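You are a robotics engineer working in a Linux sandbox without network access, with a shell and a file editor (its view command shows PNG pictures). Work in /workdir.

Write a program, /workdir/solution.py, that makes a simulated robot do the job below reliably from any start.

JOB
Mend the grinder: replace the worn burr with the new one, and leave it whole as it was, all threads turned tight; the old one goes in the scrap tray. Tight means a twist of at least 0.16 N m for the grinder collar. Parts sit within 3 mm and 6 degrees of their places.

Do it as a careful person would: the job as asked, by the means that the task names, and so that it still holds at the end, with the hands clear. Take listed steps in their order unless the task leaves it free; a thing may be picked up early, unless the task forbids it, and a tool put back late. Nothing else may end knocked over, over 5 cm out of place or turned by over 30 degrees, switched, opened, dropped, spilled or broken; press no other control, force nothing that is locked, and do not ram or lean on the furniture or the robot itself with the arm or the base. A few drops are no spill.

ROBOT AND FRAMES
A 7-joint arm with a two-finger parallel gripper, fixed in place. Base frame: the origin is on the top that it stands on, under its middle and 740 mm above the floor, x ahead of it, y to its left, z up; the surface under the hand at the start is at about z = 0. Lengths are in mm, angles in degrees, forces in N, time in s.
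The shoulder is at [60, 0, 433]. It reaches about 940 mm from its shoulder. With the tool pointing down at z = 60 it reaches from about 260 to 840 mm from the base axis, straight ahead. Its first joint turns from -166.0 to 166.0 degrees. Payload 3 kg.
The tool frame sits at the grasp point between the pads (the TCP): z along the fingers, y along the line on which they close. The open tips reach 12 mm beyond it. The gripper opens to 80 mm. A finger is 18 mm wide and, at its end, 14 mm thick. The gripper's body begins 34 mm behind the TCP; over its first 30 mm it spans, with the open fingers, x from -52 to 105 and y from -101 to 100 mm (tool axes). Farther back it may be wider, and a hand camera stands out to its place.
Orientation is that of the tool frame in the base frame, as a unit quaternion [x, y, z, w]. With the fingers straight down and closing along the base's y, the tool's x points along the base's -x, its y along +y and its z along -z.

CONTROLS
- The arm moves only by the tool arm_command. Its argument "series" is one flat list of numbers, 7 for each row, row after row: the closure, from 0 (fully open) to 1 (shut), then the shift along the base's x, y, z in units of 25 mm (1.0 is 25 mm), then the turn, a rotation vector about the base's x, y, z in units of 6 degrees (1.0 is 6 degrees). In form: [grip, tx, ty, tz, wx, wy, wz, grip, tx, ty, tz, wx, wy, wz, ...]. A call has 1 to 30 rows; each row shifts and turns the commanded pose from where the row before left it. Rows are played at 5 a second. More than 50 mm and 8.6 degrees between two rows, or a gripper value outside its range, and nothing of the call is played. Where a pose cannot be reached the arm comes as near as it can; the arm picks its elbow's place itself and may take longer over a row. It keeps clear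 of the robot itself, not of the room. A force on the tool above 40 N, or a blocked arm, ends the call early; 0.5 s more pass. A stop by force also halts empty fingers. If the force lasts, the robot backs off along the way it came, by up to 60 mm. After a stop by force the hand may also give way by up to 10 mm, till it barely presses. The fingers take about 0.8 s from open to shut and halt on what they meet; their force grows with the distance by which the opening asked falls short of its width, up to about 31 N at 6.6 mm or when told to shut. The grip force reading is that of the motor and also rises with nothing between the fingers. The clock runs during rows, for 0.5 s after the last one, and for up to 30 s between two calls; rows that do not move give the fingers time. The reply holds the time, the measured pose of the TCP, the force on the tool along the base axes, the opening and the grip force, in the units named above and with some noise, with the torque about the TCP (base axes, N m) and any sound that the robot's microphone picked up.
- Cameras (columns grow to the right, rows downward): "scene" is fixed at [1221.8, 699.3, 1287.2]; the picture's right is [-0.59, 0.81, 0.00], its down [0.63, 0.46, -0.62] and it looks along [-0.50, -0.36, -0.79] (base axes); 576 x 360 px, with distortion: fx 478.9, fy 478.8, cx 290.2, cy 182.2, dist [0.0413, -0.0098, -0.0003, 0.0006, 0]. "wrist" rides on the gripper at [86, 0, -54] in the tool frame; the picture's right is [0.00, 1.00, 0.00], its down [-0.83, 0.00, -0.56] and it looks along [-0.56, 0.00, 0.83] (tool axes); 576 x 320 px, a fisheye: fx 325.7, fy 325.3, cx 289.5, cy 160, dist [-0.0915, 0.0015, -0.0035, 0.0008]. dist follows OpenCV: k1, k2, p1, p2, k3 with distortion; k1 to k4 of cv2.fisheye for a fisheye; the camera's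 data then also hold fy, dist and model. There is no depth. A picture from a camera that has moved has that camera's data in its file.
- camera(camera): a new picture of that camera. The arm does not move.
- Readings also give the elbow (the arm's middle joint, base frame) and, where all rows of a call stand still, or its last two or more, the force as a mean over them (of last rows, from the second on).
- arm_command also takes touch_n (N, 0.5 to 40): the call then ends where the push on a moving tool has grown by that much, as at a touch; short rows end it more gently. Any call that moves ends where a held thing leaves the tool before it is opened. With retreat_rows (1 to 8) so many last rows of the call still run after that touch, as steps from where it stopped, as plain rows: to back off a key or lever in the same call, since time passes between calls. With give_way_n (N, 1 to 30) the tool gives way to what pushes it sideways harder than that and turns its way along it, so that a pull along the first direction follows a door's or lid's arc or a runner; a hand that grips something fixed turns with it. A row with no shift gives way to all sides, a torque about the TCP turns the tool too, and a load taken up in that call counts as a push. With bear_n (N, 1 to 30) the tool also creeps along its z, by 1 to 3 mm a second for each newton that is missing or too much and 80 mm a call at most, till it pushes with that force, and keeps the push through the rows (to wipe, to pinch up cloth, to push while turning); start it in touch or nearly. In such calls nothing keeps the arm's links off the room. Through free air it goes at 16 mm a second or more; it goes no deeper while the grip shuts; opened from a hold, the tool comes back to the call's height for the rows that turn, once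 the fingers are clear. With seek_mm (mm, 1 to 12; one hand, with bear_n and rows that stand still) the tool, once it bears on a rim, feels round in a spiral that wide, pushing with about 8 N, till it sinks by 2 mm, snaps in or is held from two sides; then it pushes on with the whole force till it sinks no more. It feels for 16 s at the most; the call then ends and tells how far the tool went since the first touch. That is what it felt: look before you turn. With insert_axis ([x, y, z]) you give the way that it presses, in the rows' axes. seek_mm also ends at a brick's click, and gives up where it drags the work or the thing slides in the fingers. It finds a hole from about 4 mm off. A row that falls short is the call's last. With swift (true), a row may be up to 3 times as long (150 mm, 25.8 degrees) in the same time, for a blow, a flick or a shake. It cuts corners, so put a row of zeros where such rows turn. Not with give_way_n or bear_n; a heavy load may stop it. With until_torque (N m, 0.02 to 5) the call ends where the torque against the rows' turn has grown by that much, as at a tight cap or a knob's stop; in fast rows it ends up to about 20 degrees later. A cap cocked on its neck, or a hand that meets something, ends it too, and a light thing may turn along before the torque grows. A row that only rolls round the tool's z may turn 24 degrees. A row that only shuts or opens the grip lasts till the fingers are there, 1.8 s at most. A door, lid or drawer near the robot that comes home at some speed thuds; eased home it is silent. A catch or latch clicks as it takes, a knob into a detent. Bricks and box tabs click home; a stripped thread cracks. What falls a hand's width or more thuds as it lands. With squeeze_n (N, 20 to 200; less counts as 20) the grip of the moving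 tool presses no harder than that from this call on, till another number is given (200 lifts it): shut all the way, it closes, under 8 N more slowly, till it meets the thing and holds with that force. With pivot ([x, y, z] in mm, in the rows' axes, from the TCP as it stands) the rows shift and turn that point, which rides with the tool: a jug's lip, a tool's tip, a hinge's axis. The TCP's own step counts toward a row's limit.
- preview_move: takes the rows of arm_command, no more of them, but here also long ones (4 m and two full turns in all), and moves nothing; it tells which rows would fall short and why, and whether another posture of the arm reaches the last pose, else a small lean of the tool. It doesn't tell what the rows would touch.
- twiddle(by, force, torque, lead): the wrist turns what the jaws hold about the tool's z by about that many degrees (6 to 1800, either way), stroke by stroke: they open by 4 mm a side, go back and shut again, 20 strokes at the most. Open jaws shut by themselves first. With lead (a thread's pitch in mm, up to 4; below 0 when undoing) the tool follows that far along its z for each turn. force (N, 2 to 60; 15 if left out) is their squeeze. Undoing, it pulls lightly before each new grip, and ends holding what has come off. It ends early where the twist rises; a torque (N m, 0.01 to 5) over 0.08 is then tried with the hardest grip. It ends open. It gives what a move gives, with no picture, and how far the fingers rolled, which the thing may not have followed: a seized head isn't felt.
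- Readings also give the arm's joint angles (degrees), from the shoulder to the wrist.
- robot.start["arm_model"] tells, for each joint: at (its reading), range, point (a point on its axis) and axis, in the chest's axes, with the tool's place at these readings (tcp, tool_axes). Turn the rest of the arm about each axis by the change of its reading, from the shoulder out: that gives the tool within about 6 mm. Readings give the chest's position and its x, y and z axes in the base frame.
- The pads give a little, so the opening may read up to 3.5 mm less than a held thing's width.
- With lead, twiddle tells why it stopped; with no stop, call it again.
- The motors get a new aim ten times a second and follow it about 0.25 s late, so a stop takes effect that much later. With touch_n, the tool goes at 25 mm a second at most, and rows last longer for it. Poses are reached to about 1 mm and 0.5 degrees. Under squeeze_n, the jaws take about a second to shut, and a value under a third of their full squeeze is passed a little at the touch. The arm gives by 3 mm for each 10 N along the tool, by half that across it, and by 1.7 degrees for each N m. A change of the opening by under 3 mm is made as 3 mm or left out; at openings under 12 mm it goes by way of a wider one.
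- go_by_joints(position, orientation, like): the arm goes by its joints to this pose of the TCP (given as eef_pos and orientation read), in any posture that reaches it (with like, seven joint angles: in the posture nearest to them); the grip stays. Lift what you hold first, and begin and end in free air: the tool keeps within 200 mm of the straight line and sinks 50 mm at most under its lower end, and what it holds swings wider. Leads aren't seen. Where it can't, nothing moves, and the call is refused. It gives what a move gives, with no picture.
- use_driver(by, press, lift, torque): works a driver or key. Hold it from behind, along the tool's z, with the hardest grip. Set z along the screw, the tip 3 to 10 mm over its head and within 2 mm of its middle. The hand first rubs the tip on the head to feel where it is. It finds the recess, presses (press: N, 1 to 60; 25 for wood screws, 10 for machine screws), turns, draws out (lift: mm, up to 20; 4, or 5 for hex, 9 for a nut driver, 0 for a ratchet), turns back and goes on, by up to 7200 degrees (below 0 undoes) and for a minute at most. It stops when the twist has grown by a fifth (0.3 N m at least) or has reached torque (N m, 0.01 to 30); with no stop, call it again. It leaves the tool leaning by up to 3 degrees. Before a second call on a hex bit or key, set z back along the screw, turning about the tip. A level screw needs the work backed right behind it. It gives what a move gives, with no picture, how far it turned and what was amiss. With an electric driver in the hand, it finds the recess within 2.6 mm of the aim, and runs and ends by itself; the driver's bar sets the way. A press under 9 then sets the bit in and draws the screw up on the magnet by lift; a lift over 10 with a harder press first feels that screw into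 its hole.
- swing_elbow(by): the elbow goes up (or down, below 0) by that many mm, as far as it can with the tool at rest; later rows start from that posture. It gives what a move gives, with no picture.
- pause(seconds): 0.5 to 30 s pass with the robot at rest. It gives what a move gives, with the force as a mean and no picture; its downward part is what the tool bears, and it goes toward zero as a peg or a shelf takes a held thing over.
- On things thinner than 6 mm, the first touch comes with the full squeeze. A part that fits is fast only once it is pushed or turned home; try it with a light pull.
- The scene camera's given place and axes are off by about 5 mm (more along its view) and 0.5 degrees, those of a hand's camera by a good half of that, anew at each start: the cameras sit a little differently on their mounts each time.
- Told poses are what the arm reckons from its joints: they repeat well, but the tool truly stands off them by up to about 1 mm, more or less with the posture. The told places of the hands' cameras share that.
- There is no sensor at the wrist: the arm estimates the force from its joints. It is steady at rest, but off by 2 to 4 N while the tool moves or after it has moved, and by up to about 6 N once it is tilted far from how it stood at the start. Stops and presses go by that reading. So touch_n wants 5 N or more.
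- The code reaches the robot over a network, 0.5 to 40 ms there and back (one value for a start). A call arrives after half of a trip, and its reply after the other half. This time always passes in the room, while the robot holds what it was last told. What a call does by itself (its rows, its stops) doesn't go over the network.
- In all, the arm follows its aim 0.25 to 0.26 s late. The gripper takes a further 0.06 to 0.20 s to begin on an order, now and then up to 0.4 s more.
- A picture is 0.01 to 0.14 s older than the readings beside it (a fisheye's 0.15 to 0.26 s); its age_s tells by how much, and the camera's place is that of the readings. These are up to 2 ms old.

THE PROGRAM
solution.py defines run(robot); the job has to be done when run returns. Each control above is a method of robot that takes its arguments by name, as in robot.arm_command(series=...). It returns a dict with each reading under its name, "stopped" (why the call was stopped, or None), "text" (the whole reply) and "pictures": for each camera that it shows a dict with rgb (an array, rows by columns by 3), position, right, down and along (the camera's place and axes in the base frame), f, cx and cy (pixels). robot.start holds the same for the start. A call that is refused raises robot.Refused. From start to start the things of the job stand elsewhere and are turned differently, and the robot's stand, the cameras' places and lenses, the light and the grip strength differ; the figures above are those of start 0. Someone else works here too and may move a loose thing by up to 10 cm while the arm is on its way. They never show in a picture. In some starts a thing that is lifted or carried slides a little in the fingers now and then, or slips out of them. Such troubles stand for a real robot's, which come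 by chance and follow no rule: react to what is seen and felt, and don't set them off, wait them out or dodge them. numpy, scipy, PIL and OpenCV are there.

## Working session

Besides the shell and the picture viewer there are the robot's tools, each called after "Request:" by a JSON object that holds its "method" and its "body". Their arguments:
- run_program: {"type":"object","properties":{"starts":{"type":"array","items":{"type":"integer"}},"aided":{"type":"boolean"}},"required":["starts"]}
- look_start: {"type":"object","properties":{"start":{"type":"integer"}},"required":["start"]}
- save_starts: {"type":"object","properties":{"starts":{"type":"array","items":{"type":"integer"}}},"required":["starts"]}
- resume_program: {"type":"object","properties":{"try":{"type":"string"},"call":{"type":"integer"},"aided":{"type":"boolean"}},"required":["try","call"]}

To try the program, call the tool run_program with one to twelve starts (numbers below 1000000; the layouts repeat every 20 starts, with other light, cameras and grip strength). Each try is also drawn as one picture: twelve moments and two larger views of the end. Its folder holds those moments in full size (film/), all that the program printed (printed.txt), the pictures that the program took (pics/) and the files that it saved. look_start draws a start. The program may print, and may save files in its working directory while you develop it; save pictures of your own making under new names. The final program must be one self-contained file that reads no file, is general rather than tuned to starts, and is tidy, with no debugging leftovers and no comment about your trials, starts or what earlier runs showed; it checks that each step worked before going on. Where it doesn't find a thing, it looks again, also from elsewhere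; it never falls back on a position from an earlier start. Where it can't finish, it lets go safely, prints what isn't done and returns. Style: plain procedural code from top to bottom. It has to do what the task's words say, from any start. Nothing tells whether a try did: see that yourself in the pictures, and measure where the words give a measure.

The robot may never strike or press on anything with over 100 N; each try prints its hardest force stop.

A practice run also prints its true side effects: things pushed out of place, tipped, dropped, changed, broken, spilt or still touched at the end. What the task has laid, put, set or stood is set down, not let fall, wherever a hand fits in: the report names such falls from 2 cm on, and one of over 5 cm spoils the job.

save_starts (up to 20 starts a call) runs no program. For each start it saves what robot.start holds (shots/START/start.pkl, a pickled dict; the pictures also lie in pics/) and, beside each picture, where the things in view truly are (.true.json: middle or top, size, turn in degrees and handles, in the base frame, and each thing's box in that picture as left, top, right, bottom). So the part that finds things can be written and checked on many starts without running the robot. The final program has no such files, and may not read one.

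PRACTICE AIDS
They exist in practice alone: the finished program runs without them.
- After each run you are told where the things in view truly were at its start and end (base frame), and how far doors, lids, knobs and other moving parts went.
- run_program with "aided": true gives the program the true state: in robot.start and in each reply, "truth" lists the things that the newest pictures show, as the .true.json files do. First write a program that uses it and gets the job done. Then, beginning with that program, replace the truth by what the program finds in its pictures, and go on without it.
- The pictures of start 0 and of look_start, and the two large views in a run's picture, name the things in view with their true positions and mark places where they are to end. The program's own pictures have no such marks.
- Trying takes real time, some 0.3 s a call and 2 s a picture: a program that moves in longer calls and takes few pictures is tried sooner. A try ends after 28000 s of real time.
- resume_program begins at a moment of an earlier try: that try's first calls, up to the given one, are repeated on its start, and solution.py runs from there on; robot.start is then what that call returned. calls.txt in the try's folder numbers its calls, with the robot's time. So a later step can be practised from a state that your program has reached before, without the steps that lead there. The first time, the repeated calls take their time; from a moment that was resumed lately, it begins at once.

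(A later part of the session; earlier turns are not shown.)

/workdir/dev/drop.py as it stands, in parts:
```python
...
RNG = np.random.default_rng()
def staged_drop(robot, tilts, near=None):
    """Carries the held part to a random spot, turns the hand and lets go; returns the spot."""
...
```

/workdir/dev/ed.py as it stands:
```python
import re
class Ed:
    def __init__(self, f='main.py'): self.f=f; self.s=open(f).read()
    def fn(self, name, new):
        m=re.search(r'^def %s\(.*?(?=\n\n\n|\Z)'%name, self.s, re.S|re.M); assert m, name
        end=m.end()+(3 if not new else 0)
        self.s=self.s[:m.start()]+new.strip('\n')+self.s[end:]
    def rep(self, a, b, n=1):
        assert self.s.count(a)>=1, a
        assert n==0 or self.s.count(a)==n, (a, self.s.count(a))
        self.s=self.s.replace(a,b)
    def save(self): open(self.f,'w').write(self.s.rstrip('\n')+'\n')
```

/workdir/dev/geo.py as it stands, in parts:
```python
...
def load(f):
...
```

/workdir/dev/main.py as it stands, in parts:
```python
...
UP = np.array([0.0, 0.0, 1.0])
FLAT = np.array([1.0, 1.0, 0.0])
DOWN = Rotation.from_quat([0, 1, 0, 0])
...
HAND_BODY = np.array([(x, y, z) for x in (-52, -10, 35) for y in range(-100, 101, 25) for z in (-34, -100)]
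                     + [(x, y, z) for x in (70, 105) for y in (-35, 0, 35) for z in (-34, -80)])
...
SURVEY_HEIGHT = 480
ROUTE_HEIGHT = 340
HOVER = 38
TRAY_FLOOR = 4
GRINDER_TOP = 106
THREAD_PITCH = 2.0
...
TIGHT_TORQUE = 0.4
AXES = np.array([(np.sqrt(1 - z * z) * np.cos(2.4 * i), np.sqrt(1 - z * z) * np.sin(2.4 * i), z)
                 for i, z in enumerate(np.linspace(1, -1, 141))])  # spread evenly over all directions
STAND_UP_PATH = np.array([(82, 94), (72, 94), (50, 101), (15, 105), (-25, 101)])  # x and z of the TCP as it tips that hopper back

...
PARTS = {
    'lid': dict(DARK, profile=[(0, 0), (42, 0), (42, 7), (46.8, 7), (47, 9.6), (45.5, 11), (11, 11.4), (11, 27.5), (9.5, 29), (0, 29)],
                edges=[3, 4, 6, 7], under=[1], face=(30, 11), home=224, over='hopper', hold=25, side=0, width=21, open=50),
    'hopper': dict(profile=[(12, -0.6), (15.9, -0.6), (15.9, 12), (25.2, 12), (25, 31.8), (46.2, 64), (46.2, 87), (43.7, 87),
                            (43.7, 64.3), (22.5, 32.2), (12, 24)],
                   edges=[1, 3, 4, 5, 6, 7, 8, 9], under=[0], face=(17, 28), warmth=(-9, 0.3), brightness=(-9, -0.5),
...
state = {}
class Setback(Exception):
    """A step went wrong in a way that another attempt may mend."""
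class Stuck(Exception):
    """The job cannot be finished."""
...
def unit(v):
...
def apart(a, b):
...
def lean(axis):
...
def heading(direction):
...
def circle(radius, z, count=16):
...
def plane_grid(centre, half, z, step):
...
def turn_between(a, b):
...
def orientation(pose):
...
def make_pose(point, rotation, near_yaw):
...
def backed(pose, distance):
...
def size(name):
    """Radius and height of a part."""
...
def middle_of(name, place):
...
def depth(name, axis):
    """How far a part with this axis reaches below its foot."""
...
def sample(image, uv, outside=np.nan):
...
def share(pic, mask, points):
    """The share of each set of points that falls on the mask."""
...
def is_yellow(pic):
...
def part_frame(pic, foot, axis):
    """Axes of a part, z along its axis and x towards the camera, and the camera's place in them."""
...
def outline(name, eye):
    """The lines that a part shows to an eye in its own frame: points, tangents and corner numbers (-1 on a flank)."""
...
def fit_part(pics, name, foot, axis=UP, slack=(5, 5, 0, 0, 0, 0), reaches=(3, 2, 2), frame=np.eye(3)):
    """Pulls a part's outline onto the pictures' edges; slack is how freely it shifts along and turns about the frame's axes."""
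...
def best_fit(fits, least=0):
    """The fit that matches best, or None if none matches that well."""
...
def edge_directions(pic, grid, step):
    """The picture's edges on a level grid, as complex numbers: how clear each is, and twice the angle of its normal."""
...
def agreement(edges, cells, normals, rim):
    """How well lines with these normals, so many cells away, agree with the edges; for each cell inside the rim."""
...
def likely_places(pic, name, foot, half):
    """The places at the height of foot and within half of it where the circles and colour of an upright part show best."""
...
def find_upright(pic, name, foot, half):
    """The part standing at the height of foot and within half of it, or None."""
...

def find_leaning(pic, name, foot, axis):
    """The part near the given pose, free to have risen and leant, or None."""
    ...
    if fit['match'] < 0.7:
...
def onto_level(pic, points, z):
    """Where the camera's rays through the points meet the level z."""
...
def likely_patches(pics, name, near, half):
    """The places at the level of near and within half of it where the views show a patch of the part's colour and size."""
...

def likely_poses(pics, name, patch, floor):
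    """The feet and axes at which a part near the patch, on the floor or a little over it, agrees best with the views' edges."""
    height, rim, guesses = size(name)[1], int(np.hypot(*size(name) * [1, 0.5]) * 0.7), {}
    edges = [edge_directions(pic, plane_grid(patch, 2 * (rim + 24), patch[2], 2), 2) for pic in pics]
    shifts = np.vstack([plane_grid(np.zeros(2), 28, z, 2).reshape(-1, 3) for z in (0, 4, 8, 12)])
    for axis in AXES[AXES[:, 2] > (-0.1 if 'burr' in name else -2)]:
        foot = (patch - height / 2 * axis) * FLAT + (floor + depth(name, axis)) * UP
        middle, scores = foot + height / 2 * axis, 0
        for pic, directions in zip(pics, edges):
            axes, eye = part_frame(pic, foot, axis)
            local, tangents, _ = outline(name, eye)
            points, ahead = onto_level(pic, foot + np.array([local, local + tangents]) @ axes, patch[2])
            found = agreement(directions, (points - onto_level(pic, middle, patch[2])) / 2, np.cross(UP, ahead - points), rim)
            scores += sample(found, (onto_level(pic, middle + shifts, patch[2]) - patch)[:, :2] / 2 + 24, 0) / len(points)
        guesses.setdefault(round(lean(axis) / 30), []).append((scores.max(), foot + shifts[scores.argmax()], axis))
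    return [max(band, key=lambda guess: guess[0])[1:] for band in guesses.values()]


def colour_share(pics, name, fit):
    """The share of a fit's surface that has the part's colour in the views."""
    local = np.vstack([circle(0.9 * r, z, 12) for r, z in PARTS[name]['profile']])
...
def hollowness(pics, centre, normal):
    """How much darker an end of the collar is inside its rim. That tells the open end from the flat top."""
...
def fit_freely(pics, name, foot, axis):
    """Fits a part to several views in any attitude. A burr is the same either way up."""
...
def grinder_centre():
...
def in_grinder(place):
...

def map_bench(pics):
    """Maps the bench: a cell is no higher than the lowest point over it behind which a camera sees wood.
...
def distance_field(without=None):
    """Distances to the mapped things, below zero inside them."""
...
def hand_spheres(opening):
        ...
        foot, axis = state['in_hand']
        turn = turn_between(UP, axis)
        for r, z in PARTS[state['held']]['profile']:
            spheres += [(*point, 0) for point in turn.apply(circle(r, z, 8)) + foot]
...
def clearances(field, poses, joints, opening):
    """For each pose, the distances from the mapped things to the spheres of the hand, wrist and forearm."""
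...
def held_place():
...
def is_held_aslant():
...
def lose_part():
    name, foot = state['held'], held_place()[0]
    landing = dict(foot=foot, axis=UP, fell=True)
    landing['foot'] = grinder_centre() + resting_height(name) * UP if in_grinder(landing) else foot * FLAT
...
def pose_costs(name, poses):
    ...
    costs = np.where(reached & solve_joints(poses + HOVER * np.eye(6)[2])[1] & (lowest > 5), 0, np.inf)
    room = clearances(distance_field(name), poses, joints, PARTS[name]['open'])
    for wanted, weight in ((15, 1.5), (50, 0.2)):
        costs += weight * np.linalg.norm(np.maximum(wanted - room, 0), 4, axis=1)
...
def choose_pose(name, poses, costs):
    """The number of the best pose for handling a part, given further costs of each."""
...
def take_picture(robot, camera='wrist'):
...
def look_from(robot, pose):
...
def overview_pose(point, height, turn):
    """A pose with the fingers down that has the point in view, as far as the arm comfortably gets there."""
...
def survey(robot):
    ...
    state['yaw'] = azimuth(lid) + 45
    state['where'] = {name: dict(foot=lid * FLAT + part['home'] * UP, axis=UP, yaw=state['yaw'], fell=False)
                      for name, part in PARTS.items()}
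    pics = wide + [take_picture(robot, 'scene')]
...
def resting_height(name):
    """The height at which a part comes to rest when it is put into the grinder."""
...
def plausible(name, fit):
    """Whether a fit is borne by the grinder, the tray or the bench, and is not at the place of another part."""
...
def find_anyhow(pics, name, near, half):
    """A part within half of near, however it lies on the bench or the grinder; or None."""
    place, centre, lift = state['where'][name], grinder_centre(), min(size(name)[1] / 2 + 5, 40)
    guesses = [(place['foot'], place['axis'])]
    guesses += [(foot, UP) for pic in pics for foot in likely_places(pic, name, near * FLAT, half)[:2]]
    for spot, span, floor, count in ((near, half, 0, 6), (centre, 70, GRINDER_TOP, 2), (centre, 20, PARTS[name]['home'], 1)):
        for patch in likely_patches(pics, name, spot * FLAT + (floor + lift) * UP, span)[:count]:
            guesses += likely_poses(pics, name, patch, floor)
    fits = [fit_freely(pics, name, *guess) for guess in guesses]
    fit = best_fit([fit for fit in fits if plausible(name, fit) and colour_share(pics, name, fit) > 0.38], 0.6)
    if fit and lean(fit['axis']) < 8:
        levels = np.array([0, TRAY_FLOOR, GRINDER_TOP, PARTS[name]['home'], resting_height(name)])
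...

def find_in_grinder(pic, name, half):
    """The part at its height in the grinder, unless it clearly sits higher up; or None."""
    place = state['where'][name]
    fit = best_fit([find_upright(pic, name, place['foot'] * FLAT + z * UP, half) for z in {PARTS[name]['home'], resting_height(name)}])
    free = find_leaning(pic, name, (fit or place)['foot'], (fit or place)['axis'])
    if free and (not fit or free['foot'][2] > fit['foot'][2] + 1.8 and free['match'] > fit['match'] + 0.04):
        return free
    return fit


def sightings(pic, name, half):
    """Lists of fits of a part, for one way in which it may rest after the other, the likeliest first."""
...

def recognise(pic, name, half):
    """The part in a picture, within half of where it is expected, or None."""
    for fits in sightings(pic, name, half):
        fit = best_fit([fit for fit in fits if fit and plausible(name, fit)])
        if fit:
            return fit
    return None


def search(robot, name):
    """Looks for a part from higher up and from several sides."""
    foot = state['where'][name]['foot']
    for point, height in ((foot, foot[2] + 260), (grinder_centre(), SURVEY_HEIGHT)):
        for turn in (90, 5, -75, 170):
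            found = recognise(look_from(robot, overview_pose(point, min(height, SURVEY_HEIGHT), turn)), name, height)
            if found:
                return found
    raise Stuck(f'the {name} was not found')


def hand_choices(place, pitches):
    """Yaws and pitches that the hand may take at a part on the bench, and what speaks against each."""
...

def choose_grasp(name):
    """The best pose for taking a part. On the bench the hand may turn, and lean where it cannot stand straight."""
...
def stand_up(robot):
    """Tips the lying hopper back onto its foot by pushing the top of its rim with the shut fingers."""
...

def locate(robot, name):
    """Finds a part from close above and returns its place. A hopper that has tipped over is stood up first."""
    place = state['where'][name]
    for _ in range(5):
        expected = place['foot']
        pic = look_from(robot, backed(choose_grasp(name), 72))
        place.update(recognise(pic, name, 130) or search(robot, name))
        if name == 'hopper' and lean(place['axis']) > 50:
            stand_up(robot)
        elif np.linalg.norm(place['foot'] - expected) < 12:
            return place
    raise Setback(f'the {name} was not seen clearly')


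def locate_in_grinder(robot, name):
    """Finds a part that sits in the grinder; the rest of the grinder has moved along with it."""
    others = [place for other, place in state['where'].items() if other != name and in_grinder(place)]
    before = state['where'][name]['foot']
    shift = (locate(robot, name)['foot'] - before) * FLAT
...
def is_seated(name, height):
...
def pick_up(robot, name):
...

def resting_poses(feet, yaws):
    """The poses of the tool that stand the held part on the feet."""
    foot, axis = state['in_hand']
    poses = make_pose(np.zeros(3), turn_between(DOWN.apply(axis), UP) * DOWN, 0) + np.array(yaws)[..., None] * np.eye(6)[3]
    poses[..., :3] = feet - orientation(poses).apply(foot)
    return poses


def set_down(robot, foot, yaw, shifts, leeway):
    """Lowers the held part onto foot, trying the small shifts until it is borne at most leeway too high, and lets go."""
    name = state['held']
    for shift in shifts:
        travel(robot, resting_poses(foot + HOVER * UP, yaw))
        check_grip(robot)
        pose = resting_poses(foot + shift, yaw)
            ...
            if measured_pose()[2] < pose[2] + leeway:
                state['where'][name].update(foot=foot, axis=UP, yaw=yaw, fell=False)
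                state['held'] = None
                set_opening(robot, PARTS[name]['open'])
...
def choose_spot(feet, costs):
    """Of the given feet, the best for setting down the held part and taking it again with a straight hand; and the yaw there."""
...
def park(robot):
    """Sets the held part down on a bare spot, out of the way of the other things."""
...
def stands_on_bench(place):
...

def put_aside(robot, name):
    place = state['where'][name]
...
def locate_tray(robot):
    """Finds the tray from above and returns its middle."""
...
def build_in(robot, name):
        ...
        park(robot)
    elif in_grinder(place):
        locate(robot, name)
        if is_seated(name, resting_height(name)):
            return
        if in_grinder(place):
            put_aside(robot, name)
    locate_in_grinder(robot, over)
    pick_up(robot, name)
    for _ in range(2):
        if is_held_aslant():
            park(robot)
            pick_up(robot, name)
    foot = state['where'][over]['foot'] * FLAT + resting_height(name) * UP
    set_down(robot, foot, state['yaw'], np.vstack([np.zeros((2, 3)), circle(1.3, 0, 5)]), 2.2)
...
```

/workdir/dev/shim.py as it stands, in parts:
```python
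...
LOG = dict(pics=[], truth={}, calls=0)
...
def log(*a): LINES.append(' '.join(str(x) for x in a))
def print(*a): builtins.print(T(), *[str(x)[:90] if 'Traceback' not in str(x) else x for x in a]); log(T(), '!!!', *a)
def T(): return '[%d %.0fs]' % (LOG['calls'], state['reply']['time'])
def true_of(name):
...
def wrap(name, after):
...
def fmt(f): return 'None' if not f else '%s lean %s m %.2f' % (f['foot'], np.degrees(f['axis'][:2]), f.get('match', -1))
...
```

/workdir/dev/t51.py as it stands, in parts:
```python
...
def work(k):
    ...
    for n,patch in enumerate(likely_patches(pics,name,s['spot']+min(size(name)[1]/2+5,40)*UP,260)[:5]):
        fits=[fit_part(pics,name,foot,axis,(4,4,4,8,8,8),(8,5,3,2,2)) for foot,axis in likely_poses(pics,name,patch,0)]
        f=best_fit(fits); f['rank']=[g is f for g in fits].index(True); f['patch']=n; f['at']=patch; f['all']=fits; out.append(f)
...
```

```bash
cd /workdir/dev; export OMP_NUM_THREADS=1; cat > t59.py <<'EOF'
from t51 import *
import inspect
for k in (41,54,17):
    s=S[k]; pics=use(s); name=s['name']
    patch=likely_patches(pics,name,s['spot']+17*UP,260)[:6]
    m=np.array(s['truth']['centre'],float) if k!=17 else middle_of(name,pickle.load(open('r58.pkl','rb'))[17][0])
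    patch=patch[np.argmin(apart(patch,m))]
    src=inspect.getsource(likely_poses).replace("return [max(band, key=lambda guess: guess[0])[1:] for band in guesses.values()]","return guesses")
    ns=dict(vars(main)); exec(src,ns); G=ns['likely_poses'](pics,name,patch,0)
    for g in sorted(G[3],key=lambda g:-g[0])[:8]:
        f=fit_freely(pics,name,*g[1:]); print(k,'%.2f'%g[0],g[1]+12*g[2]-m,'head %.0f lean %.0f'%(heading(g[2]),lean(g[2])),'-> %.2f head %.0f lean %.0f c %.2f'%(f['match'],heading(f['axis']),lean(f['axis']),colour_share(pics,name,f)),middle_of(name,f)-m)
EOF
python3 t59.py
```

```text
41 1.49 [1.2 3.2 1.6] head 56 lean 80 -> 0.52 head 52 lean 76 c 0.57 [1.3 4.3 1.3]
41 1.37 [-0.8  3.2  0.7] head -127 lean 94 -> 0.64 head 56 lean 88 c 0.64 [ 0.8  1.1 -1.3]
41 1.12 [-0.8 -2.8  1.2] head -114 lean 83 -> 0.52 head -123 lean 81 c 0.60 [-1.3 -1.8  0.1]
41 1.01 [-0.8  1.2  0.2] head 43 lean 91 -> 0.63 head 56 lean 88 c 0.64 [ 0.4  1.1 -1. ]
41 0.98 [-4.8 -0.8  2. ] head -134 lean 77 -> 0.45 head -129 lean 81 c 0.58 [-4.1 -0.3  0.6]
41 0.95 [ 29.2 -24.8   0.6] head 96 lean 93 -> 0.48 head 91 lean 74 c 0.10 [ 29.6 -21.8  -5.6]
41 0.92 [-0.8 -2.8  2.2] head -49 lean 75 -> 0.41 head -51 lean 75 c 0.58 [-1.8 -3.4  1.7]
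41 0.87 [-0.8 -2.8  4.8] head -62 lean 86 -> 0.37 head -58 lean 80 c 0.55 [-1.  -3.6  3.4]
54 1.80 [ 1.  -1.   0.3] head -9 lean 88 -> 0.62 head 170 lean 93 c 0.94 [ 1.1 -0.1  1.2]
54 1.61 [-1.  -1.   0.9] head 161 lean 85 -> 0.67 head -13 lean 91 c 0.97 [ 0.4 -0.   0.6]
54 1.33 [ 1.  -3.  -3.7] head -179 lean 92 -> 0.67 head -13 lean 91 c 0.97 [0.4 0.  0.6]
54 1.19 [ 3. -3. -2.] head 3 lean 78 -> 0.62 head 170 lean 93 c 0.94 [ 1.1 -0.   1.2]
54 1.09 [-1.  -3.  -2.6] head -29 lean 82 -> 0.62 head 170 lean 93 c 0.94 [ 1.1 -0.   1.2]
54 0.99 [-1. -3. -3.] head 148 lean 96 -> 0.67 head -13 lean 91 c 0.97 [0.4 0.  0.6]
54 0.97 [ 5.  -9.  -3.8] head 128 lean 89 -> 0.49 head 130 lean 86 c 0.90 [  5.4 -10.3  -9.3]
54 0.93 [ 3.  -3.  -3.2] head 11 lean 95 -> 0.62 head 170 lean 93 c 0.94 [ 1.1 -0.1  1.2]
17 2.03 [-0.7 -0.4  0.6] head 161 lean 85 -> 0.79 head -16 lean 92 c 0.98 [0. 0. 0.]
17 1.61 [-0.7 -0.4  0. ] head -9 lean 88 -> 0.75 head 164 lean 90 c 0.99 [-0.1 -0.   0.2]
17 1.48 [ 1.3 -0.4  0.7] head 148 lean 96 -> 0.78 head -16 lean 92 c 0.98 [0. 0. 0.]
17 1.45 [ 1.3 -2.4  1.1] head -29 lean 82 -> 0.75 head 164 lean 90 c 0.99 [-0.1 -0.   0.2]
17 1.30 [ 1.3 -0.4 -0. ] head -179 lean 92 -> 0.79 head -16 lean 92 c 0.98 [0. 0. 0.]
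17 1.17 [ 3.3 -0.4  1.7] head 3 lean 78 -> 0.61 head -11 lean 84 c 0.92 [ 2.  -0.5  0.9]
17 0.96 [-2.7  1.6  0.1] head -42 lean 92 -> 0.75 head 164 lean 90 c 0.99 [-0.1 -0.   0.2]
17 0.89 [-2.7  1.6  1.6] head 141 lean 78 -> 0.61 head 158 lean 88 c 0.98 [-0.9  0.3 -0.5]
```

```bash
cd /workdir/dev; export OMP_NUM_THREADS=1; cat > e61.py <<'EOF'
from ed import *
e=Ed()
e.rep('''AXES = np.array([(np.sqrt(1 - z * z) * np.cos(2.4 * i), np.sqrt(1 - z * z) * np.sin(2.4 * i), z)
                 for i, z in enumerate(np.linspace(1, -1, 141))])  # spread evenly over all directions
''','')
e.fn('likely_poses','''
def likely_poses(pics, name, patch, floor):
    """For each tilt, the foot and axis at which a part near the patch, on the floor or a little over it, agrees best with the views."""
    def placed(axis):
        foot = (patch - height / 2 * axis) * FLAT + (floor + depth(name, axis)) * UP
        middle, scores = foot + height / 2 * axis, 0
        for pic, directions in zip(pics, edges):
            axes, eye = part_frame(pic, foot, axis)
            local, tangents, _ = outline(name, eye)
            points, ahead = onto_level(pic, foot + np.array([local, local + tangents]) @ axes, patch[2])
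            found = agreement(directions, (points - onto_level(pic, middle, patch[2])) / 2, np.cross(UP, ahead - points), rim)
            scores += sample(found, (onto_level(pic, middle + shifts, patch[2]) - patch)[:, :2] / 2 + 24, 0) / len(points)
        return dict(foot=foot + shifts[scores.argmax()], axis=axis, match=scores.max())

    height, rim = size(name)[1], int(np.hypot(*size(name) * [1, 0.5]) * 0.7)
    edges = [edge_directions(pic, plane_grid(patch, 2 * (rim + 24), patch[2], 2), 2) for pic in pics]
    shifts = np.vstack([plane_grid(np.zeros(2), 28, z, 2).reshape(-1, 3) for z in (0, 4, 8, 12)])
    tilts = np.radians(np.arange(0, 91 if 'burr' in name else 181, 22.5))  # a burr is the same either way up
    return [best_fit(map(placed, circle(np.sin(tilt), np.cos(tilt), 1 + int(24 * np.sin(tilt))))) for tilt in tilts]
''')
e.fn('fit_freely','''
def fit_freely(pics, name, guess):
    """Fits a part to several views in any attitude."""
    def fit_from(foot, axis):
        return fit_part(pics, name, foot, axis, (4, 4, 4, 8, 8, 8), (8, 5, 3, 2, 2))

    fit = fit_from(guess['foot'], guess['axis'])
    foot, top, axis = fit['foot'], fit['foot'] + size(name)[1] * fit['axis'], fit['axis']
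    return fit_from(top, -axis) if name == 'collar' and hollowness(pics, top, axis) > hollowness(pics, foot, -axis) else fit
''')
e.rep('''    place, centre, lift = state['where'][name], grinder_centre(), min(size(name)[1] / 2 + 5, 40)
    guesses = [(place['foot'], place['axis'])]
    guesses += [(foot, UP) for pic in pics for foot in likely_places(pic, name, near * FLAT, half)[:2]]
''','''    centre, lift, guesses = grinder_centre(), min(size(name)[1] / 2 + 5, 40), [state['where'][name]]
    guesses += [dict(foot=foot, axis=UP) for pic in pics for foot in likely_places(pic, name, near * FLAT, half)[:2]]
''')
e.rep('''    fits = [fit_freely(pics, name, *guess) for guess in guesses]
    fit = best_fit([fit for fit in fits if plausible(name, fit) and colour_share(pics, name, fit) > 0.38], 0.6)
''','''    fits = [fit_freely(pics, name, guess) for guess in guesses if guess]
    fit = best_fit([fit for fit in fits if plausible(name, fit) and colour_share(pics, name, fit) > 0.38], 0.55)
''')
e.save()
EOF
python3 e61.py; (timeout 1500 python3 t58.py > t58.out 2>&1 &) ; sleep 5; python3 - <<'EOF'
from off import *
# hand geometry for leaning
for tz in (21,26,30,38):
    up=[p for p in range(0,70) if tz+(orientation([0,0,0,0,p,0]).apply(HAND_BODY))[:,2].min()>8]
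    dn=[p for p in range(0,-70,-1) if tz+(orientation([0,0,0,0,p,0]).apply(HAND_BODY))[:,2].min()>8]
    print(tz,max(up),min(dn))
print(orientation([0,0,0,0,30,0]).as_matrix())
EOF
```

```text
21 45 -24
26 50 -27
30 53 -29
38 62 -33
[[-0.9  0.  -0.5]
 [ 0.   1.   0. ]
 [ 0.5  0.  -0.9]]
```

```bash
cd /workdir/dev; sleep 420; cat t58.out | awk '{printf "%s | ", $0; if (NR%2==0) print ""}'; grep -h "see " ../runs/03[012]_start*/log.txt | grep -v "lean \[0. 0.\]" | grep -v None | cut -c1-110 | head -30
```

```text
[72 106s] pic 15 see hopper [239.3 321.3  18. ] lean [-44.4 -29.1] m 0.78 
[181 313s] pic 26 see worn burr [420.  207.1 108.3] lean [0.3 4.6] m 0.70 
[293 549s] pic 45 see hopper [103.9 513.9  17. ] lean [-18.9 -49.6] m 0.85 
[73 114s] pic 16 see hopper [ 582.3 -355.3   17.7] lean [-42.3  32.1] m 0.68 
[328 618s] pic 47 see hopper [350.8 146.3  17.8] lean [-51.7 -12.2] m 0.84 
[167 298s] pic 23 see worn burr [219.5 445.8 108.9] lean [  5.4 -15.2] m 0.64 
[231 426s] pic 36 see worn burr [258.4 255.8  11.1] lean [10.9  2.6] m 0.70 
```

```bash
cd /workdir/dev; cat > e62.py <<'EOF'
from ed import *
e=Ed('main.py')
e.fn('sightings','')
e.fn('find_in_grinder','''
def find_in_grinder(pic, name, half):
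    """The part at its height in the grinder; None if it is not seen there or seems to sit higher up."""
    foot = state['where'][name]['foot']
    fit = best_fit([find_upright(pic, name, foot * FLAT + z * UP, half) for z in {PARTS[name]['home'], resting_height(name)}])
    free = fit and find_leaning(pic, name, fit['foot'])
    return None if free and free['foot'][2] > fit['foot'][2] + 1.8 and free['match'] > fit['match'] + 0.04 else fit
''')
e.fn('find_leaning','''
def find_leaning(pic, name, foot):
    """The part near foot, free to have risen and leant."""
    fit = fit_part([pic], name, foot, UP, (4, 4, 4, 5, 5, 0), (8, 5, 3, 2, 2))
    if fit['match'] > 0.7:
        return fit
    height, shifts, axes = size(name)[1], [np.zeros(3), 5 * UP, -5 * UP, *circle(5, 0, 4)], [UP, *unit(UP + circle(0.2, 0, 4))]
    return best_fit([fit] + [fit_part([pic], name, foot + shift + height * (UP - axis), axis, (6, 6, 6, 10, 10, 0), (12, 8, 5, 3, 2, 2))
                             for shift in shifts for axis in axes])
''')
e.fn('recognise','''
def recognise(pic, name, half):
    """The part in a picture, leaning as it was last seen, or upright within half of where it is expected; or None."""
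    place = state['where'][name]
    if lean(place['axis']) > 6:
        return best_fit([fit_part([pic], name, place['foot'], place['axis'], (2, 2, 1, 2, 2, 2), (5, 3, 2))], 0.5)
    levels = (0, TRAY_FLOOR) if place['foot'][2] < 6 else place['foot'][2:]
    for span in (20, half):
        if in_grinder(place):
            fits = [find_in_grinder(pic, name, span)]
        else:
            fits = [find_upright(pic, name, place['foot'] * FLAT + z * UP, span) for z in levels]
        fit = best_fit([fit for fit in fits if fit and plausible(name, fit)])
        if fit:
            return fit
    return None
''')
e.fn('search','''
def search(robot, name):
    """Looks for a part from four sides: first where it is expected, then from high over the grinder."""
    fits, middle = [], middle_of(name, state['where'][name])
    for point, height, least in ((middle, 240, 0.65), (grinder_centre(), SURVEY_HEIGHT, 0.55)):
        pics = [look_from(robot, overview_pose(point, min(point[2] + height, SURVEY_HEIGHT), turn)) for turn in (90, 5, -75, 170)]
        fits.append(find_anyhow(pics, name, point, height))
        if best_fit(fits, least):
            return best_fit(fits)
    raise Stuck(f'the {name} was not found')
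''')
e.rep('''    fit = best_fit([fit for fit in fits if plausible(name, fit) and colour_share(pics, name, fit) > 0.38], 0.55)
''','''    fit = best_fit([fit for fit in fits if plausible(name, fit) and (in_grinder(fit) or colour_share(pics, name, fit) > 0.38)])
''')
e.fn('choose_grasp','''
def upright_grasps(name):
    """Poses that take a part from above, and their costs. On the bench the hand may turn, and lean where it cannot stand straight."""
    part, place, poses = PARTS[name], state['where'][name], []
    yaws, pitches, costs = ([state['yaw']], [0], 0) if in_grinder(place) else hand_choices(place, (0, 12, -12, 24, -24, 36, -36))
    for yaw, pitch in zip(yaws, pitches):
        turn = turn_between(UP, place['axis']) * orientation([0, 0, 0, yaw, pitch, 0])
        point = place['foot'] + place['axis'] * (part['hold'] + 0.11 * abs(pitch)) + turn.apply([0, part['side'], 0])
        poses.append(make_pose(point, turn, yaw))
    return np.array(poses), np.array(costs)


def tipped_grasps(name):
    """Poses that take a tipped part across its diameter, and their costs. The more the hand leans along it, the better it can stand it up."""
    place, poses, costs = state['where'][name], [], []
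    for yaw, pitch, _ in zip(*hand_choices(place, np.linspace(-MOST_LEAN, MOST_LEAN, 7))):
        turn = orientation([0, 0, 0, yaw, pitch, 0])
        closing = turn.apply([0, 1, 0])
        if abs(closing @ place['axis']) < 0.15:
            turn = turn_between(closing, closing - (closing @ place['axis']) * place['axis']) * turn
            along = turn.apply(-UP) @ place['axis']
            pose = make_pose(middle_of(name, place) + size(name)[1] / 4 * along * place['axis'], turn, yaw)
            poses += [backed(pose, 5), backed(pose, 16)]
            costs += [0.4 * np.degrees(np.arccos(along)) + extra for extra in (0, 12)]
    return np.array(poses), np.array(costs)


def choose_grasp(name):
    poses, costs = tipped_grasps(name) if is_tipped(state['where'][name]) else upright_grasps(name)
    return poses[choose_pose(name, poses, costs)]
''')
e.fn('locate','''
def locate(robot, name):
    """Finds a part from close above and returns its place. A hopper that has tipped over is stood up first."""
    place = state['where'][name]
    if place['lost']:
        place.update(search(robot, name), lost=False)
    for _ in range(5):
        if is_tipped(place) and name == 'hopper' and place['axis'][2] > 0:
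            stand_up(robot)
        elif is_tipped(place) and name in ('lid', 'hopper', 'ring') and place['axis'][2] < -0.5:
            raise Stuck(f'the {name} lies upside down')
        expected = place['foot']
        pic = look_from(robot, backed(choose_grasp(name), 72))
        place.update(recognise(pic, name, 130) or search(robot, name))
        if np.linalg.norm(place['foot'] - expected) < 12:
            return place
    raise Setback(f'the {name} was not seen clearly')
''')
e.rep("landing = dict(foot=foot, axis=UP, fell=True)","landing = dict(foot=foot, axis=UP, fell=True, lost=True)")
e.rep("axis=UP, yaw=state['yaw'], fell=False)\n","axis=UP, yaw=state['yaw'], fell=False, lost=False)\n")
e.rep('''def map_bench(pics):''','''def is_tipped(place):
    return lean(place['axis']) > 50


def map_bench(pics):''')
e.rep("HOVER = 38\n","HOVER = 38\nMOST_LEAN = 42\n")
e.rep('''        turn = turn_between(UP, axis)
        for r, z in''','''        turn = turn_between(-UP, axis) * DOWN
        for r, z in''')
e.rep('''    room = clearances(distance_field(name), poses, joints, PARTS[name]['open'])
''','''    field = distance_field(name)
    room = np.minimum(*(clearances(field, poses, joints, PARTS[name][opening]) for opening in ('open', 'width')))
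''')
e.fn('resting_poses','''
def resting_poses(feet, yaws):
    """The poses of the tool that stand the held part on the feet, as upright as the hand can lean over the bench."""
    foot, axis = state['in_hand']
    righting = turn_between(DOWN.apply(axis), UP).as_rotvec()
    for portion in np.linspace(1, 0, 41):
        turn = Rotation.from_rotvec(portion * righting) * DOWN
        lift = depth(state['held'], turn.apply(axis)) - depth(state['held'], UP)
        if lean(turn.apply(-UP)) < MOST_LEAN + 1 and lift + turn.apply(HAND_BODY - foot)[:, 2].min() > 6:
            break
    poses = make_pose(np.zeros(3), turn, 0) + np.array(yaws)[..., None] * np.eye(6)[3]
    poses[..., :3] = feet + lift * UP - orientation(poses).apply(foot)
    return poses
''')
e.rep('''                state['where'][name].update(foot=foot, axis=UP, yaw=yaw, fell=False)
''','''                state['where'][name].update(foot=foot, axis=UP, yaw=yaw, fell=False, lost=lean(held_place()[1]) > 10)
''')
e.fn('put_aside','''
def take_straight(robot, name):
    """Takes a part, and sets it down and takes it again until it sits straight in the fingers."""
    for regrips in range(4):
        if not state['held']:
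            pick_up(robot, name)
        if not is_held_aslant() or regrips > 1 and lean(-state['in_hand'][1]) < 30:
            return
        park(robot)
    raise Setback(f'the {name} could not be taken straight')


def put_aside(robot, name):
    if not state['held']:
        pick_up(robot, name)
    park(robot)
    if not stands_on_bench(locate(robot, name)):
        raise Setback(f'the {name} does not stand on the bench')
''')
e.fn('scrap','''
def in_tray(robot, name):
    place, pic = locate(robot, name), take_picture(robot)
    return share(pic, is_yellow(pic), middle_of(name, place) * FLAT + circle(35, TRAY_FLOOR, 40)) > 0.4


def scrap(robot, name):
    """Sets a part down in the tray. One that has slipped into a corner of it, where the fingers cannot get at it, stays there."""
    if len(state['failed']) > 3 and not state['held'] and in_tray(robot, name):
        return
    take_straight(robot, name)
    shifts = np.vstack([np.zeros(3), circle(12, 0, 6)])
    set_down(robot, *choose_spot(locate_tray(robot) + shifts, apart(shifts, shifts[0])), np.zeros((2, 3)), 8)
    if not in_tray(robot, name):
        raise Setback(f'the {name} is not in the tray')
''')
e.rep('''    elif in_grinder(place):
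        locate(robot, name)
        if is_seated(name, resting_height(name)):
            return
        if in_grinder(place):
            put_aside(robot, name)
    locate_in_grinder(robot, over)
    pick_up(robot, name)
    for _ in range(2):
        if is_held_aslant():
            park(robot)
            pick_up(robot, name)
''','''    elif place['fell'] or in_grinder(place):
        locate(robot, name)
        if is_seated(name, resting_height(name)) and not place['fell']:
            return
        if place['foot'][2] > GRINDER_TOP - 10:
            put_aside(robot, name)
    locate_in_grinder(robot, over)
    take_straight(robot, name)
''')
e.save()
EOF
sleep 200; cat t58.out | awk '{printf "%s | ", $0; if (NR%2==0) print ""}'; pgrep -f t58.py
```

```text
0 collar m0.77 tilt 180 z 47.0 T180 e1 26s | 1 ring m0.78 tilt 0 z 0.0 T0 e1 13s | 
2 worn b m0.88 tilt 3 z 1.2 T180 e2 9s | 3 hopper m0.77 tilt 68 z 17.8 T68 e1 45s | 
4 lid m0.82 tilt 0 z 0.0 T0 e1 25s | 5 new bu m0.72 tilt 0 z 0.0 T0 e1 8s | 
6 collar m0.72 tilt 179 z 47.5 T180 e1 26s | 7 ring m0.74 tilt 0 z 0.0 old 1 12s | 
8 worn b m0.85 tilt 2 z 1.2 old 0 9s | 9 lid m0.84 tilt 0 z 0.0 old 0 23s | 
10 new bu m0.79 tilt 0 z 0.0 T0 e1 9s | 11 collar m0.80 tilt 179 z 47.5 old 0 27s | 
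12 ring m0.77 tilt 0 z 0.0 old 0 16s | 13 worn b m0.79 tilt 45 z 18.2 old 216 10s | 
14 lid m0.74 tilt 41 z 27.3 T41 e1 27s | 15 new bu m0.74 tilt 0 z 0.0 old 0 9s | 
16 collar m0.78 tilt 180 z 47.8 old 0 27s | 17 worn b m0.75 tilt 90 z 21.7 old 78 10s | 
18 lid m0.87 tilt 0 z 0.0 old 0 24s | 19 new bu m0.75 tilt 0 z 0.0 old 1 9s | 
20 collar m0.77 tilt 180 z 46.7 old 0 27s | 21 ring m0.80 tilt 0 z 0.0 old 0 16s | 
22 worn b m0.85 tilt 0 z 0.0 old 1 9s | 23 hopper m0.78 tilt 68 z 18.1 old 0 36s | 
24 lid m0.87 tilt 0 z 4.0 old 0 26s | 25 new bu m0.72 tilt 0 z 0.0 T180 e2 9s | 
26 collar m0.78 tilt 180 z 47.4 T180 e1 26s | 27 ring m0.77 tilt 0 z 0.0 T0 e1 18s | 
28 worn b m0.82 tilt 0 z 0.0 T180 e2 9s | 29 hopper m0.78 tilt 68 z 18.6 T68 e1 45s | 
30 lid m0.89 tilt 0 z 0.0 T0 e2 23s | 31 collar m0.78 tilt 91 z 30.3 T90 e1 26s | 
32 ring m0.74 tilt 179 z 17.0 old 4 12s | 33 worn b m0.88 tilt 37 z 12.9 old 0 9s | 
34 lid m0.91 tilt 0 z 0.0 old 1 26s | 35 new bu m0.84 tilt 0 z 0.0 old 123 9s | 
36 collar m0.78 tilt 180 z 47.2 old 0 26s | 37 ring m0.80 tilt 178 z 15.9 old 5 18s | 
38 worn b m0.87 tilt 0 z 0.0 old 1 9s | 39 hopper m0.76 tilt 68 z 18.4 old 0 39s | 
40 lid m0.77 tilt 0 z 0.0 old 1 28s | 41 new bu m0.64 tilt 88 z 19.3 T90 e2 10s | 
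42 collar m0.68 tilt 180 z 46.7 T180 e1 27s | 43 ring m0.74 tilt 179 z 16.3 old 5 17s | 
44 worn b m0.77 tilt 0 z 0.0 old 1 9s | 45 hopper m0.62 tilt 0 z 0.0 old 1 46s | 
46 lid m0.84 tilt 0 z 0.0 old 0 23s | 47 collar m0.78 tilt 180 z 47.6 T180 e1 27s | 
48 ring m0.79 tilt 0 z 0.0 T0 e0 15s | 49 worn b m0.81 tilt 0 z 0.0 T0 e0 9s | 
50 hopper m0.74 tilt 68 z 18.3 T68 e1 46s | 51 lid m0.75 tilt 21 z 13.5 T19 e2 23s | 
52 collar m0.73 tilt 91 z 29.9 T-2 e4 27s | 53 collar m0.78 tilt 85 z 36.8 T-2 e1 23s | 
54 worn b m0.67 tilt 91 z 25.7 T-2 e1 9s | 
```

```bash
cd /workdir/dev; export OMP_NUM_THREADS=1; python3 e62.py && python3 - <<'EOF'
from ed import *
e=Ed()
e.fn('in_tray','''
def in_tray(robot, name):
    spot, pic = middle_of(name, locate(robot, name)) * FLAT, take_picture(robot)
    return apart(spot, state['tray']['middle']) < 70 and share(pic, is_yellow(pic), spot + circle(30, TRAY_FLOOR, 40)) > 0.3
''')
e.save()
EOF
cat >> shim.py <<'EOF'
wrap('search', lambda r, robot, name: log(T(), 'pic', len(LOG['pics']) - 1, 'search', name, fmt(r), 'tilt %.0f' % lean(r['axis']), true_of(name)))
EOF
cat > tumble.py <<'EOF'
TO_DROP = {'collar': (70, 100), 'worn burr': (70, 100), 'new burr': (70, 100)}
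TO_DROP.update([[('hopper', (30, 90)), ('lid', (20, 60)), ('ring', (20, 60))][RNG.integers(3)]])
_pick = pick_up
def pick_up(robot, name):
    _pick(robot, name)
    if name in TO_DROP and not is_held_aslant():
        spot = staged_drop(robot, TO_DROP.pop(name), near=RNG.choice([None, None, 15]))
        if spot is not None:
            state['where'][name].update(foot=spot, axis=UP, fell=True, lost=True); state['held'] = None
            raise Setback(f'the {name} was dropped on purpose')
EOF
python3 unused.py; cat main.py shim.py drop.py tumble.py > ../solution.py; python3 -c "import ast;ast.parse(open('../solution.py').read())"; wc -l main.py
```

```text
unused global run
longest line 143 over 130: 12 lines 1314
1314 main.py
```

Request:
{"method": "run_program", "body": {"starts": [1,4,5,6,7,8,11,12], "aided": true}}

```text
start 1: the program ran to its end; ended at 1780 s after 817 calls; force stops 3, the hardest at 48 N; side effects: none; picture: runs/034_start1/film.png
truly, at the start (base frame, mm): new burr middle [269.0, 221.0, 12.0], turned -95.0 degrees; bean hopper middle [276.0, 403.0, 187.0], turned 45.0 degrees; hopper lid middle [276.0, 403.0, 239.0], turned 45.0 degrees; grinder collar middle [276.0, 403.0, 133.0], turned 45.0 degrees; scrap tray top [481.0, 523.0, 4.0], turned 45.0 degrees
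truly, at the end (base frame, mm): bean hopper middle [275.0, 402.0, 187.0], turned 47.0 degrees; hopper lid middle [276.0, 403.0, 239.0], turned 50.0 degrees; grinder collar middle [276.0, 403.0, 133.0], turned 98.0 degrees; worn burr middle [488.0, 529.0, 16.0], turned 126.0 degrees; scrap tray top [489.0, 526.0, 4.0], turned 47.0 degrees; grinder body middle [295.0, 383.0, 64.0], turned 44.0 degrees; leaflet middle [-2.0, 464.0, 133.0], turned 45.0 degrees
[52 82s] the lid was dropped on purpose; trying again
[172 347s] the collar was dropped on purpose; trying again
[233 507s] the collar does not stand on the bench; trying again
[281 631s] the collar does not stand on the bench; trying again
[309 687s] the collar did not go down into its place; trying again
[343 785s] the collar does not stand on the bench; trying again
[361 827s] the hand did not get through; trying again
[378 867s] the collar did not go down into its place; trying again
[413 970s] the collar does not stand on the bench; trying again
[492 1136s] the worn burr was dropped on purpose; trying again
[525 1211s] the hand did not get through; trying again
[540 1244s] the worn burr did not go down into its place; trying again
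[599 1358s] the new burr was dropped on purpose; trying again
[816 1777s] The grinder is mended.
[817 1780s] real 1985 s, cpu 293

start 4: the program ran to its end; ended at 1372 s after 593 calls; force stops 0; side effects: none; picture: runs/034_start4/film.png
truly, at the start (base frame, mm): new burr middle [206.0, 287.0, 12.0], turned -25.0 degrees; bean hopper middle [276.0, 403.0, 187.0], turned 45.0 degrees; hopper lid middle [276.0, 403.0, 239.0], turned 45.0 degrees; grinder collar middle [276.0, 403.0, 133.0], turned 45.0 degrees; scrap tray top [481.0, 523.0, 4.0], turned 45.0 degrees
truly, at the end (base frame, mm): new burr middle [206.0, 287.0, 12.0], turned -25.0 degrees; pressure ring middle [276.0, 403.0, 132.0], turned 45.0 degrees; bean hopper middle [247.0, 715.0, 44.0], turned -166.0 degrees; hopper lid middle [346.0, 676.0, 15.0], turned -123.0 degrees; grinder collar middle [324.0, 506.0, 29.0], turned 155.0 degrees; worn burr middle [276.0, 403.0, 117.0], turned 45.0 degrees; scrap tray top [487.0, 527.0, 4.0], turned 45.0 degrees; grinder body middle [295.0, 384.0, 64.0], turned 45.0 degrees; scrap tray middle [487.0, 527.0, 14.0], turned 45.0 degrees; leaflet middle [-33.0, 468.0, 133.0], turned 50.0 degrees
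[53 81s] the lid was dropped on purpose; trying again
[174 348s] the collar was dropped on purpose; trying again
[235 508s] the collar does not stand on the bench; trying again
[279 618s] the collar does not stand on the bench; trying again
[328 743s] the collar does not stand on the bench; trying again
[376 862s] the collar does not stand on the bench; trying again
[419 963s] the collar does not stand on the bench; trying again
[459 1050s] the collar does not stand on the bench; trying again
[506 1169s] the collar does not stand on the bench; trying again
[550 1272s] the collar does not stand on the bench; trying again
[591 1367s] the collar does not stand on the bench; trying again
[592 1369s] Giving up: the collar does not stand on the bench. Not done: unscrew the collar, put the ring aside, scrap the worn burr, put in the new burr, put back
[593 1372s] real 1593 s, cpu 358

start 5: the program ran to its end; ended at 1437 s after 597 calls; force stops 0; side effects: none; picture: runs/034_start5/film.png
truly, at the start (base frame, mm): new burr middle [253.0, 232.0, 12.0], turned 18.0 degrees; bean hopper middle [276.0, 403.0, 187.0], turned 45.0 degrees; hopper lid middle [276.0, 403.0, 239.0], turned 45.0 degrees; grinder collar middle [276.0, 403.0, 133.0], turned 45.0 degrees; scrap tray top [481.0, 523.0, 4.0], turned 45.0 degrees; leaflet middle [-49.0, 502.0, 133.0], turned 44.0 degrees
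truly, at the end (base frame, mm): new burr middle [253.0, 232.0, 12.0], turned 18.0 degrees; pressure ring middle [276.0, 403.0, 132.0], turned 45.0 degrees; bean hopper middle [66.0, 352.0, 44.0], turned -35.0 degrees; hopper lid middle [366.0, 634.0, 15.0], turned 33.0 degrees; grinder collar middle [327.0, 517.0, 29.0], turned 121.0 degrees; worn burr middle [276.0, 403.0, 117.0], turned 45.0 degrees; scrap tray top [485.0, 528.0, 4.0], turned 44.0 degrees; grinder body middle [295.0, 384.0, 64.0], turned 45.0 degrees; scrap tray middle [485.0, 528.0, 14.0], turned 44.0 degrees; leaflet middle [-49.0, 502.0, 133.0], turned 44.0 degrees
[70 115s] the hopper was dropped on purpose; trying again
[180 388s] the collar was dropped on purpose; trying again
[244 562s] the collar does not stand on the bench; trying again
[273 634s] the hand did not get through; trying again
[339 810s] the collar does not stand on the bench; trying again
[380 908s] the collar does not stand on the bench; trying again
[426 1023s] the collar does not stand on the bench; trying again
[465 1121s] the collar does not stand on the bench; trying again
[510 1232s] the collar does not stand on the bench; trying again
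[556 1344s] the collar does not stand on the bench; trying again
[595 1433s] the collar does not stand on the bench; trying again
[596 1434s] Giving up: the collar does not stand on the bench. Not done: unscrew the collar, put the ring aside, scrap the worn burr, put in the new burr, put back
[597 1437s] real 1680 s, cpu 371

start 6: the program ran to its end; ended at 1376 s after 597 calls; force stops 0; side effects: none; picture: runs/034_start6/film.png
truly, at the start (base frame, mm): new burr middle [288.0, 215.0, 12.0], turned -83.0 degrees; bean hopper middle [311.0, 368.0, 187.0], turned 45.0 degrees; hopper lid middle [311.0, 368.0, 239.0], turned 45.0 degrees; grinder collar middle [311.0, 368.0, 133.0], turned 45.0 degrees; scrap tray top [516.0, 488.0, 4.0], turned 45.0 degrees; leaflet middle [-50.0, 418.0, 133.0], turned 39.0 degrees
truly, at the end (base frame, mm): new burr middle [288.0, 215.0, 12.0], turned -83.0 degrees; pressure ring middle [311.0, 368.0, 132.0], turned 45.0 degrees; bean hopper middle [203.0, 699.0, 44.0], turned -155.0 degrees; hopper lid middle [381.0, 658.0, 15.0], turned 62.0 degrees; grinder collar middle [365.0, 524.0, 29.0], turned 120.0 degrees; worn burr middle [311.0, 368.0, 117.0], turned 45.0 degrees; scrap tray top [516.0, 480.0, 4.0], turned 45.0 degrees; grinder body middle [331.0, 348.0, 64.0], turned 45.0 degrees; scrap tray middle [516.0, 480.0, 14.0], turned 45.0 degrees
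[54 81s] the lid was dropped on purpose; trying again
[174 348s] the collar was dropped on purpose; trying again
[236 514s] the collar does not stand on the bench; trying again
[284 626s] the collar does not stand on the bench; trying again
[328 728s] the collar does not stand on the bench; trying again
[375 847s] the collar does not stand on the bench; trying again
[416 945s] the collar does not stand on the bench; trying again
[460 1048s] the collar does not stand on the bench; trying again
[505 1155s] the collar does not stand on the bench; trying again
[553 1274s] the collar does not stand on the bench; trying again
[595 1371s] the collar does not stand on the bench; trying again
[596 1373s] Giving up: the collar does not stand on the bench. Not done: unscrew the collar, put the ring aside, scrap the worn burr, put in the new burr, put back
[597 1376s] real 1600 s, cpu 360

start 7: the program ran to its end; ended at 1126 s after 542 calls; force stops 0; side effects: none; picture: runs/034_start7/film.png
truly, at the start (base frame, mm): new burr middle [335.0, 203.0, 12.0], turned -146.0 degrees; bean hopper middle [311.0, 368.0, 187.0], turned 45.0 degrees; hopper lid middle [311.0, 368.0, 239.0], turned 45.0 degrees; grinder collar middle [311.0, 368.0, 133.0], turned 45.0 degrees; scrap tray top [516.0, 488.0, 4.0], turned 45.0 degrees; leaflet middle [-3.0, 467.0, 133.0], turned 34.0 degrees
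truly, at the end (base frame, mm): bean hopper middle [311.0, 367.0, 187.0], turned -64.0 degrees; hopper lid middle [311.0, 367.0, 239.0], turned 46.0 degrees; grinder collar middle [311.0, 368.0, 133.0], turned 5.0 degrees; worn burr middle [523.0, 495.0, 16.0], turned 62.0 degrees; scrap tray top [524.0, 493.0, 4.0], turned 43.0 degrees; grinder body middle [330.0, 348.0, 64.0], turned 45.0 degrees
[66 97s] the hopper slipped out of the fingers; trying again
[174 350s] the collar was dropped on purpose; trying again
[220 466s] the collar did not go down into its place; trying again
[223 477s] the collar slipped out of the fingers; trying again
[305 654s] the worn burr was dropped on purpose; trying again
[371 783s] the new burr was dropped on purpose; trying again
[541 1123s] The grinder is mended.
[542 1126s] real 1384 s, cpu 187

start 8: the program ran to its end; ended at 1223 s after 519 calls; force stops 0; side effects: none; picture: runs/034_start8/film.png
truly, at the start (base frame, mm): new burr middle [347.0, 76.0, 12.0], turned -59.0 degrees; bean hopper middle [480.0, 90.0, 187.0], turned 0.0 degrees; hopper lid middle [480.0, 90.0, 239.0], turned 0.0 degrees; grinder collar middle [480.0, 90.0, 133.0], turned 0.0 degrees; scrap tray top [710.0, 30.0, 4.0], turned 0.0 degrees; grinder body middle [480.0, 62.0, 64.0], turned 0.0 degrees
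truly, at the end (base frame, mm): new burr middle [347.0, 76.0, 12.0], turned -59.0 degrees; pressure ring middle [480.0, 90.0, 132.0], turned 0.0 degrees; bean hopper middle [769.0, 200.0, 44.0], turned -10.0 degrees; hopper lid middle [590.0, 301.0, 15.0], turned 3.0 degrees; grinder collar middle [522.0, 433.0, 28.0], turned -135.0 degrees; worn burr middle [480.0, 90.0, 117.0], turned 0.0 degrees; scrap tray top [713.0, 28.0, 4.0], turned -1.0 degrees; grinder body middle [480.0, 62.0, 64.0], turned 0.0 degrees
[132 250s] the collar was dropped on purpose; trying again
[197 426s] the collar does not stand on the bench; trying again
[202 437s] the hand did not get through; trying again
[248 554s] the collar does not stand on the bench; trying again
[289 647s] the collar does not stand on the bench; trying again
[332 764s] the collar does not stand on the bench; trying again
[374 858s] the collar does not stand on the bench; trying again
[417 958s] the collar does not stand on the bench; trying again
[464 1077s] the collar does not stand on the bench; trying again
[517 1218s] the collar does not stand on the bench; trying again
[518 1220s] Giving up: the collar does not stand on the bench. Not done: unscrew the collar, put the ring aside, scrap the worn burr, put in the new burr, put back
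[519 1223s] real 1371 s, cpu 281

start 11: the program ran to its end; ended at 1425 s after 659 calls; force stops 0; side effects: none; picture: runs/034_start11/film.png
truly, at the start (base frame, mm): new burr middle [589.0, 270.0, 12.0], turned 38.0 degrees; bean hopper middle [420.0, 210.0, 187.0], turned -180.0 degrees; hopper lid middle [420.0, 210.0, 239.0], turned -180.0 degrees; grinder collar middle [420.0, 210.0, 133.0], turned -180.0 degrees; scrap tray top [190.0, 270.0, 4.0], turned -180.0 degrees; grinder body middle [420.0, 238.0, 64.0], turned -180.0 degrees
truly, at the end (base frame, mm): bean hopper middle [419.0, 210.0, 187.0], turned 3.0 degrees; hopper lid middle [419.0, 211.0, 239.0], turned 179.0 degrees; grinder collar middle [420.0, 210.0, 133.0], turned -13.0 degrees; worn burr middle [191.0, 284.0, 16.0], turned 169.0 degrees; scrap tray top [190.0, 270.0, 4.0], turned -180.0 degrees; grinder body middle [420.0, 238.0, 64.0], turned 180.0 degrees
[73 117s] the hopper was dropped on purpose; trying again
[178 367s] the collar was dropped on purpose; trying again
[241 540s] the collar does not stand on the bench; trying again
[323 710s] the worn burr was dropped on purpose; trying again
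[424 911s] the new burr slipped out of the fingers; trying again
[546 1138s] the collar slipped out of the fingers; trying again
[658 1421s] The grinder is mended.
[659 1425s] real 1647 s, cpu 275

start 12: the program ran to its end; ended at 1391 s after 598 calls; force stops 0; side effects: none; picture: runs/034_start12/film.png
truly, at the start (base frame, mm): new burr middle [349.0, 44.0, 12.0], turned -84.0 degrees; bean hopper middle [480.0, 90.0, 187.0], turned 0.0 degrees; hopper lid middle [480.0, 90.0, 239.0], turned 0.0 degrees; grinder collar middle [480.0, 90.0, 133.0], turned 0.0 degrees; scrap tray top [710.0, 30.0, 4.0], turned 0.0 degrees; leaflet middle [279.0, 392.0, 133.0], turned 4.0 degrees
truly, at the end (base frame, mm): new burr middle [349.0, 44.0, 12.0], turned -84.0 degrees; pressure ring middle [480.0, 90.0, 132.0], turned 0.0 degrees; bean hopper middle [671.0, 380.0, 44.0], turned -41.0 degrees; hopper lid middle [730.0, 240.0, 15.0], turned -8.0 degrees; grinder collar middle [610.0, 214.0, 29.0], turned 49.0 degrees; worn burr middle [480.0, 90.0, 117.0], turned 0.0 degrees; scrap tray top [710.0, 30.0, 4.0], turned 0.0 degrees; grinder body middle [480.0, 62.0, 64.0], turned 0.0 degrees; scrap tray middle [710.0, 30.0, 14.0], turned 0.0 degrees; leaflet middle [279.0, 392.0, 133.0], turned 4.0 degrees
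[71 113s] the hopper was dropped on purpose; trying again
[181 381s] the collar was dropped on purpose; trying again
[242 546s] the collar does not stand on the bench; trying again
[283 644s] the collar does not stand on the bench; trying again
[327 750s] the collar does not stand on the bench; trying again
[371 849s] the collar does not stand on the bench; trying again
[418 961s] the collar does not stand on the bench; trying again
[462 1067s] the collar does not stand on the bench; trying again
[504 1169s] the collar does not stand on the bench; trying again
[553 1288s] the collar does not stand on the bench; trying again
[596 1386s] the collar does not stand on the bench; trying again
[597 1388s] Giving up: the collar does not stand on the bench. Not done: unscrew the collar, put the ring aside, scrap the worn burr, put in the new burr, put back
[598 1391s] real 1612 s, cpu 370
```

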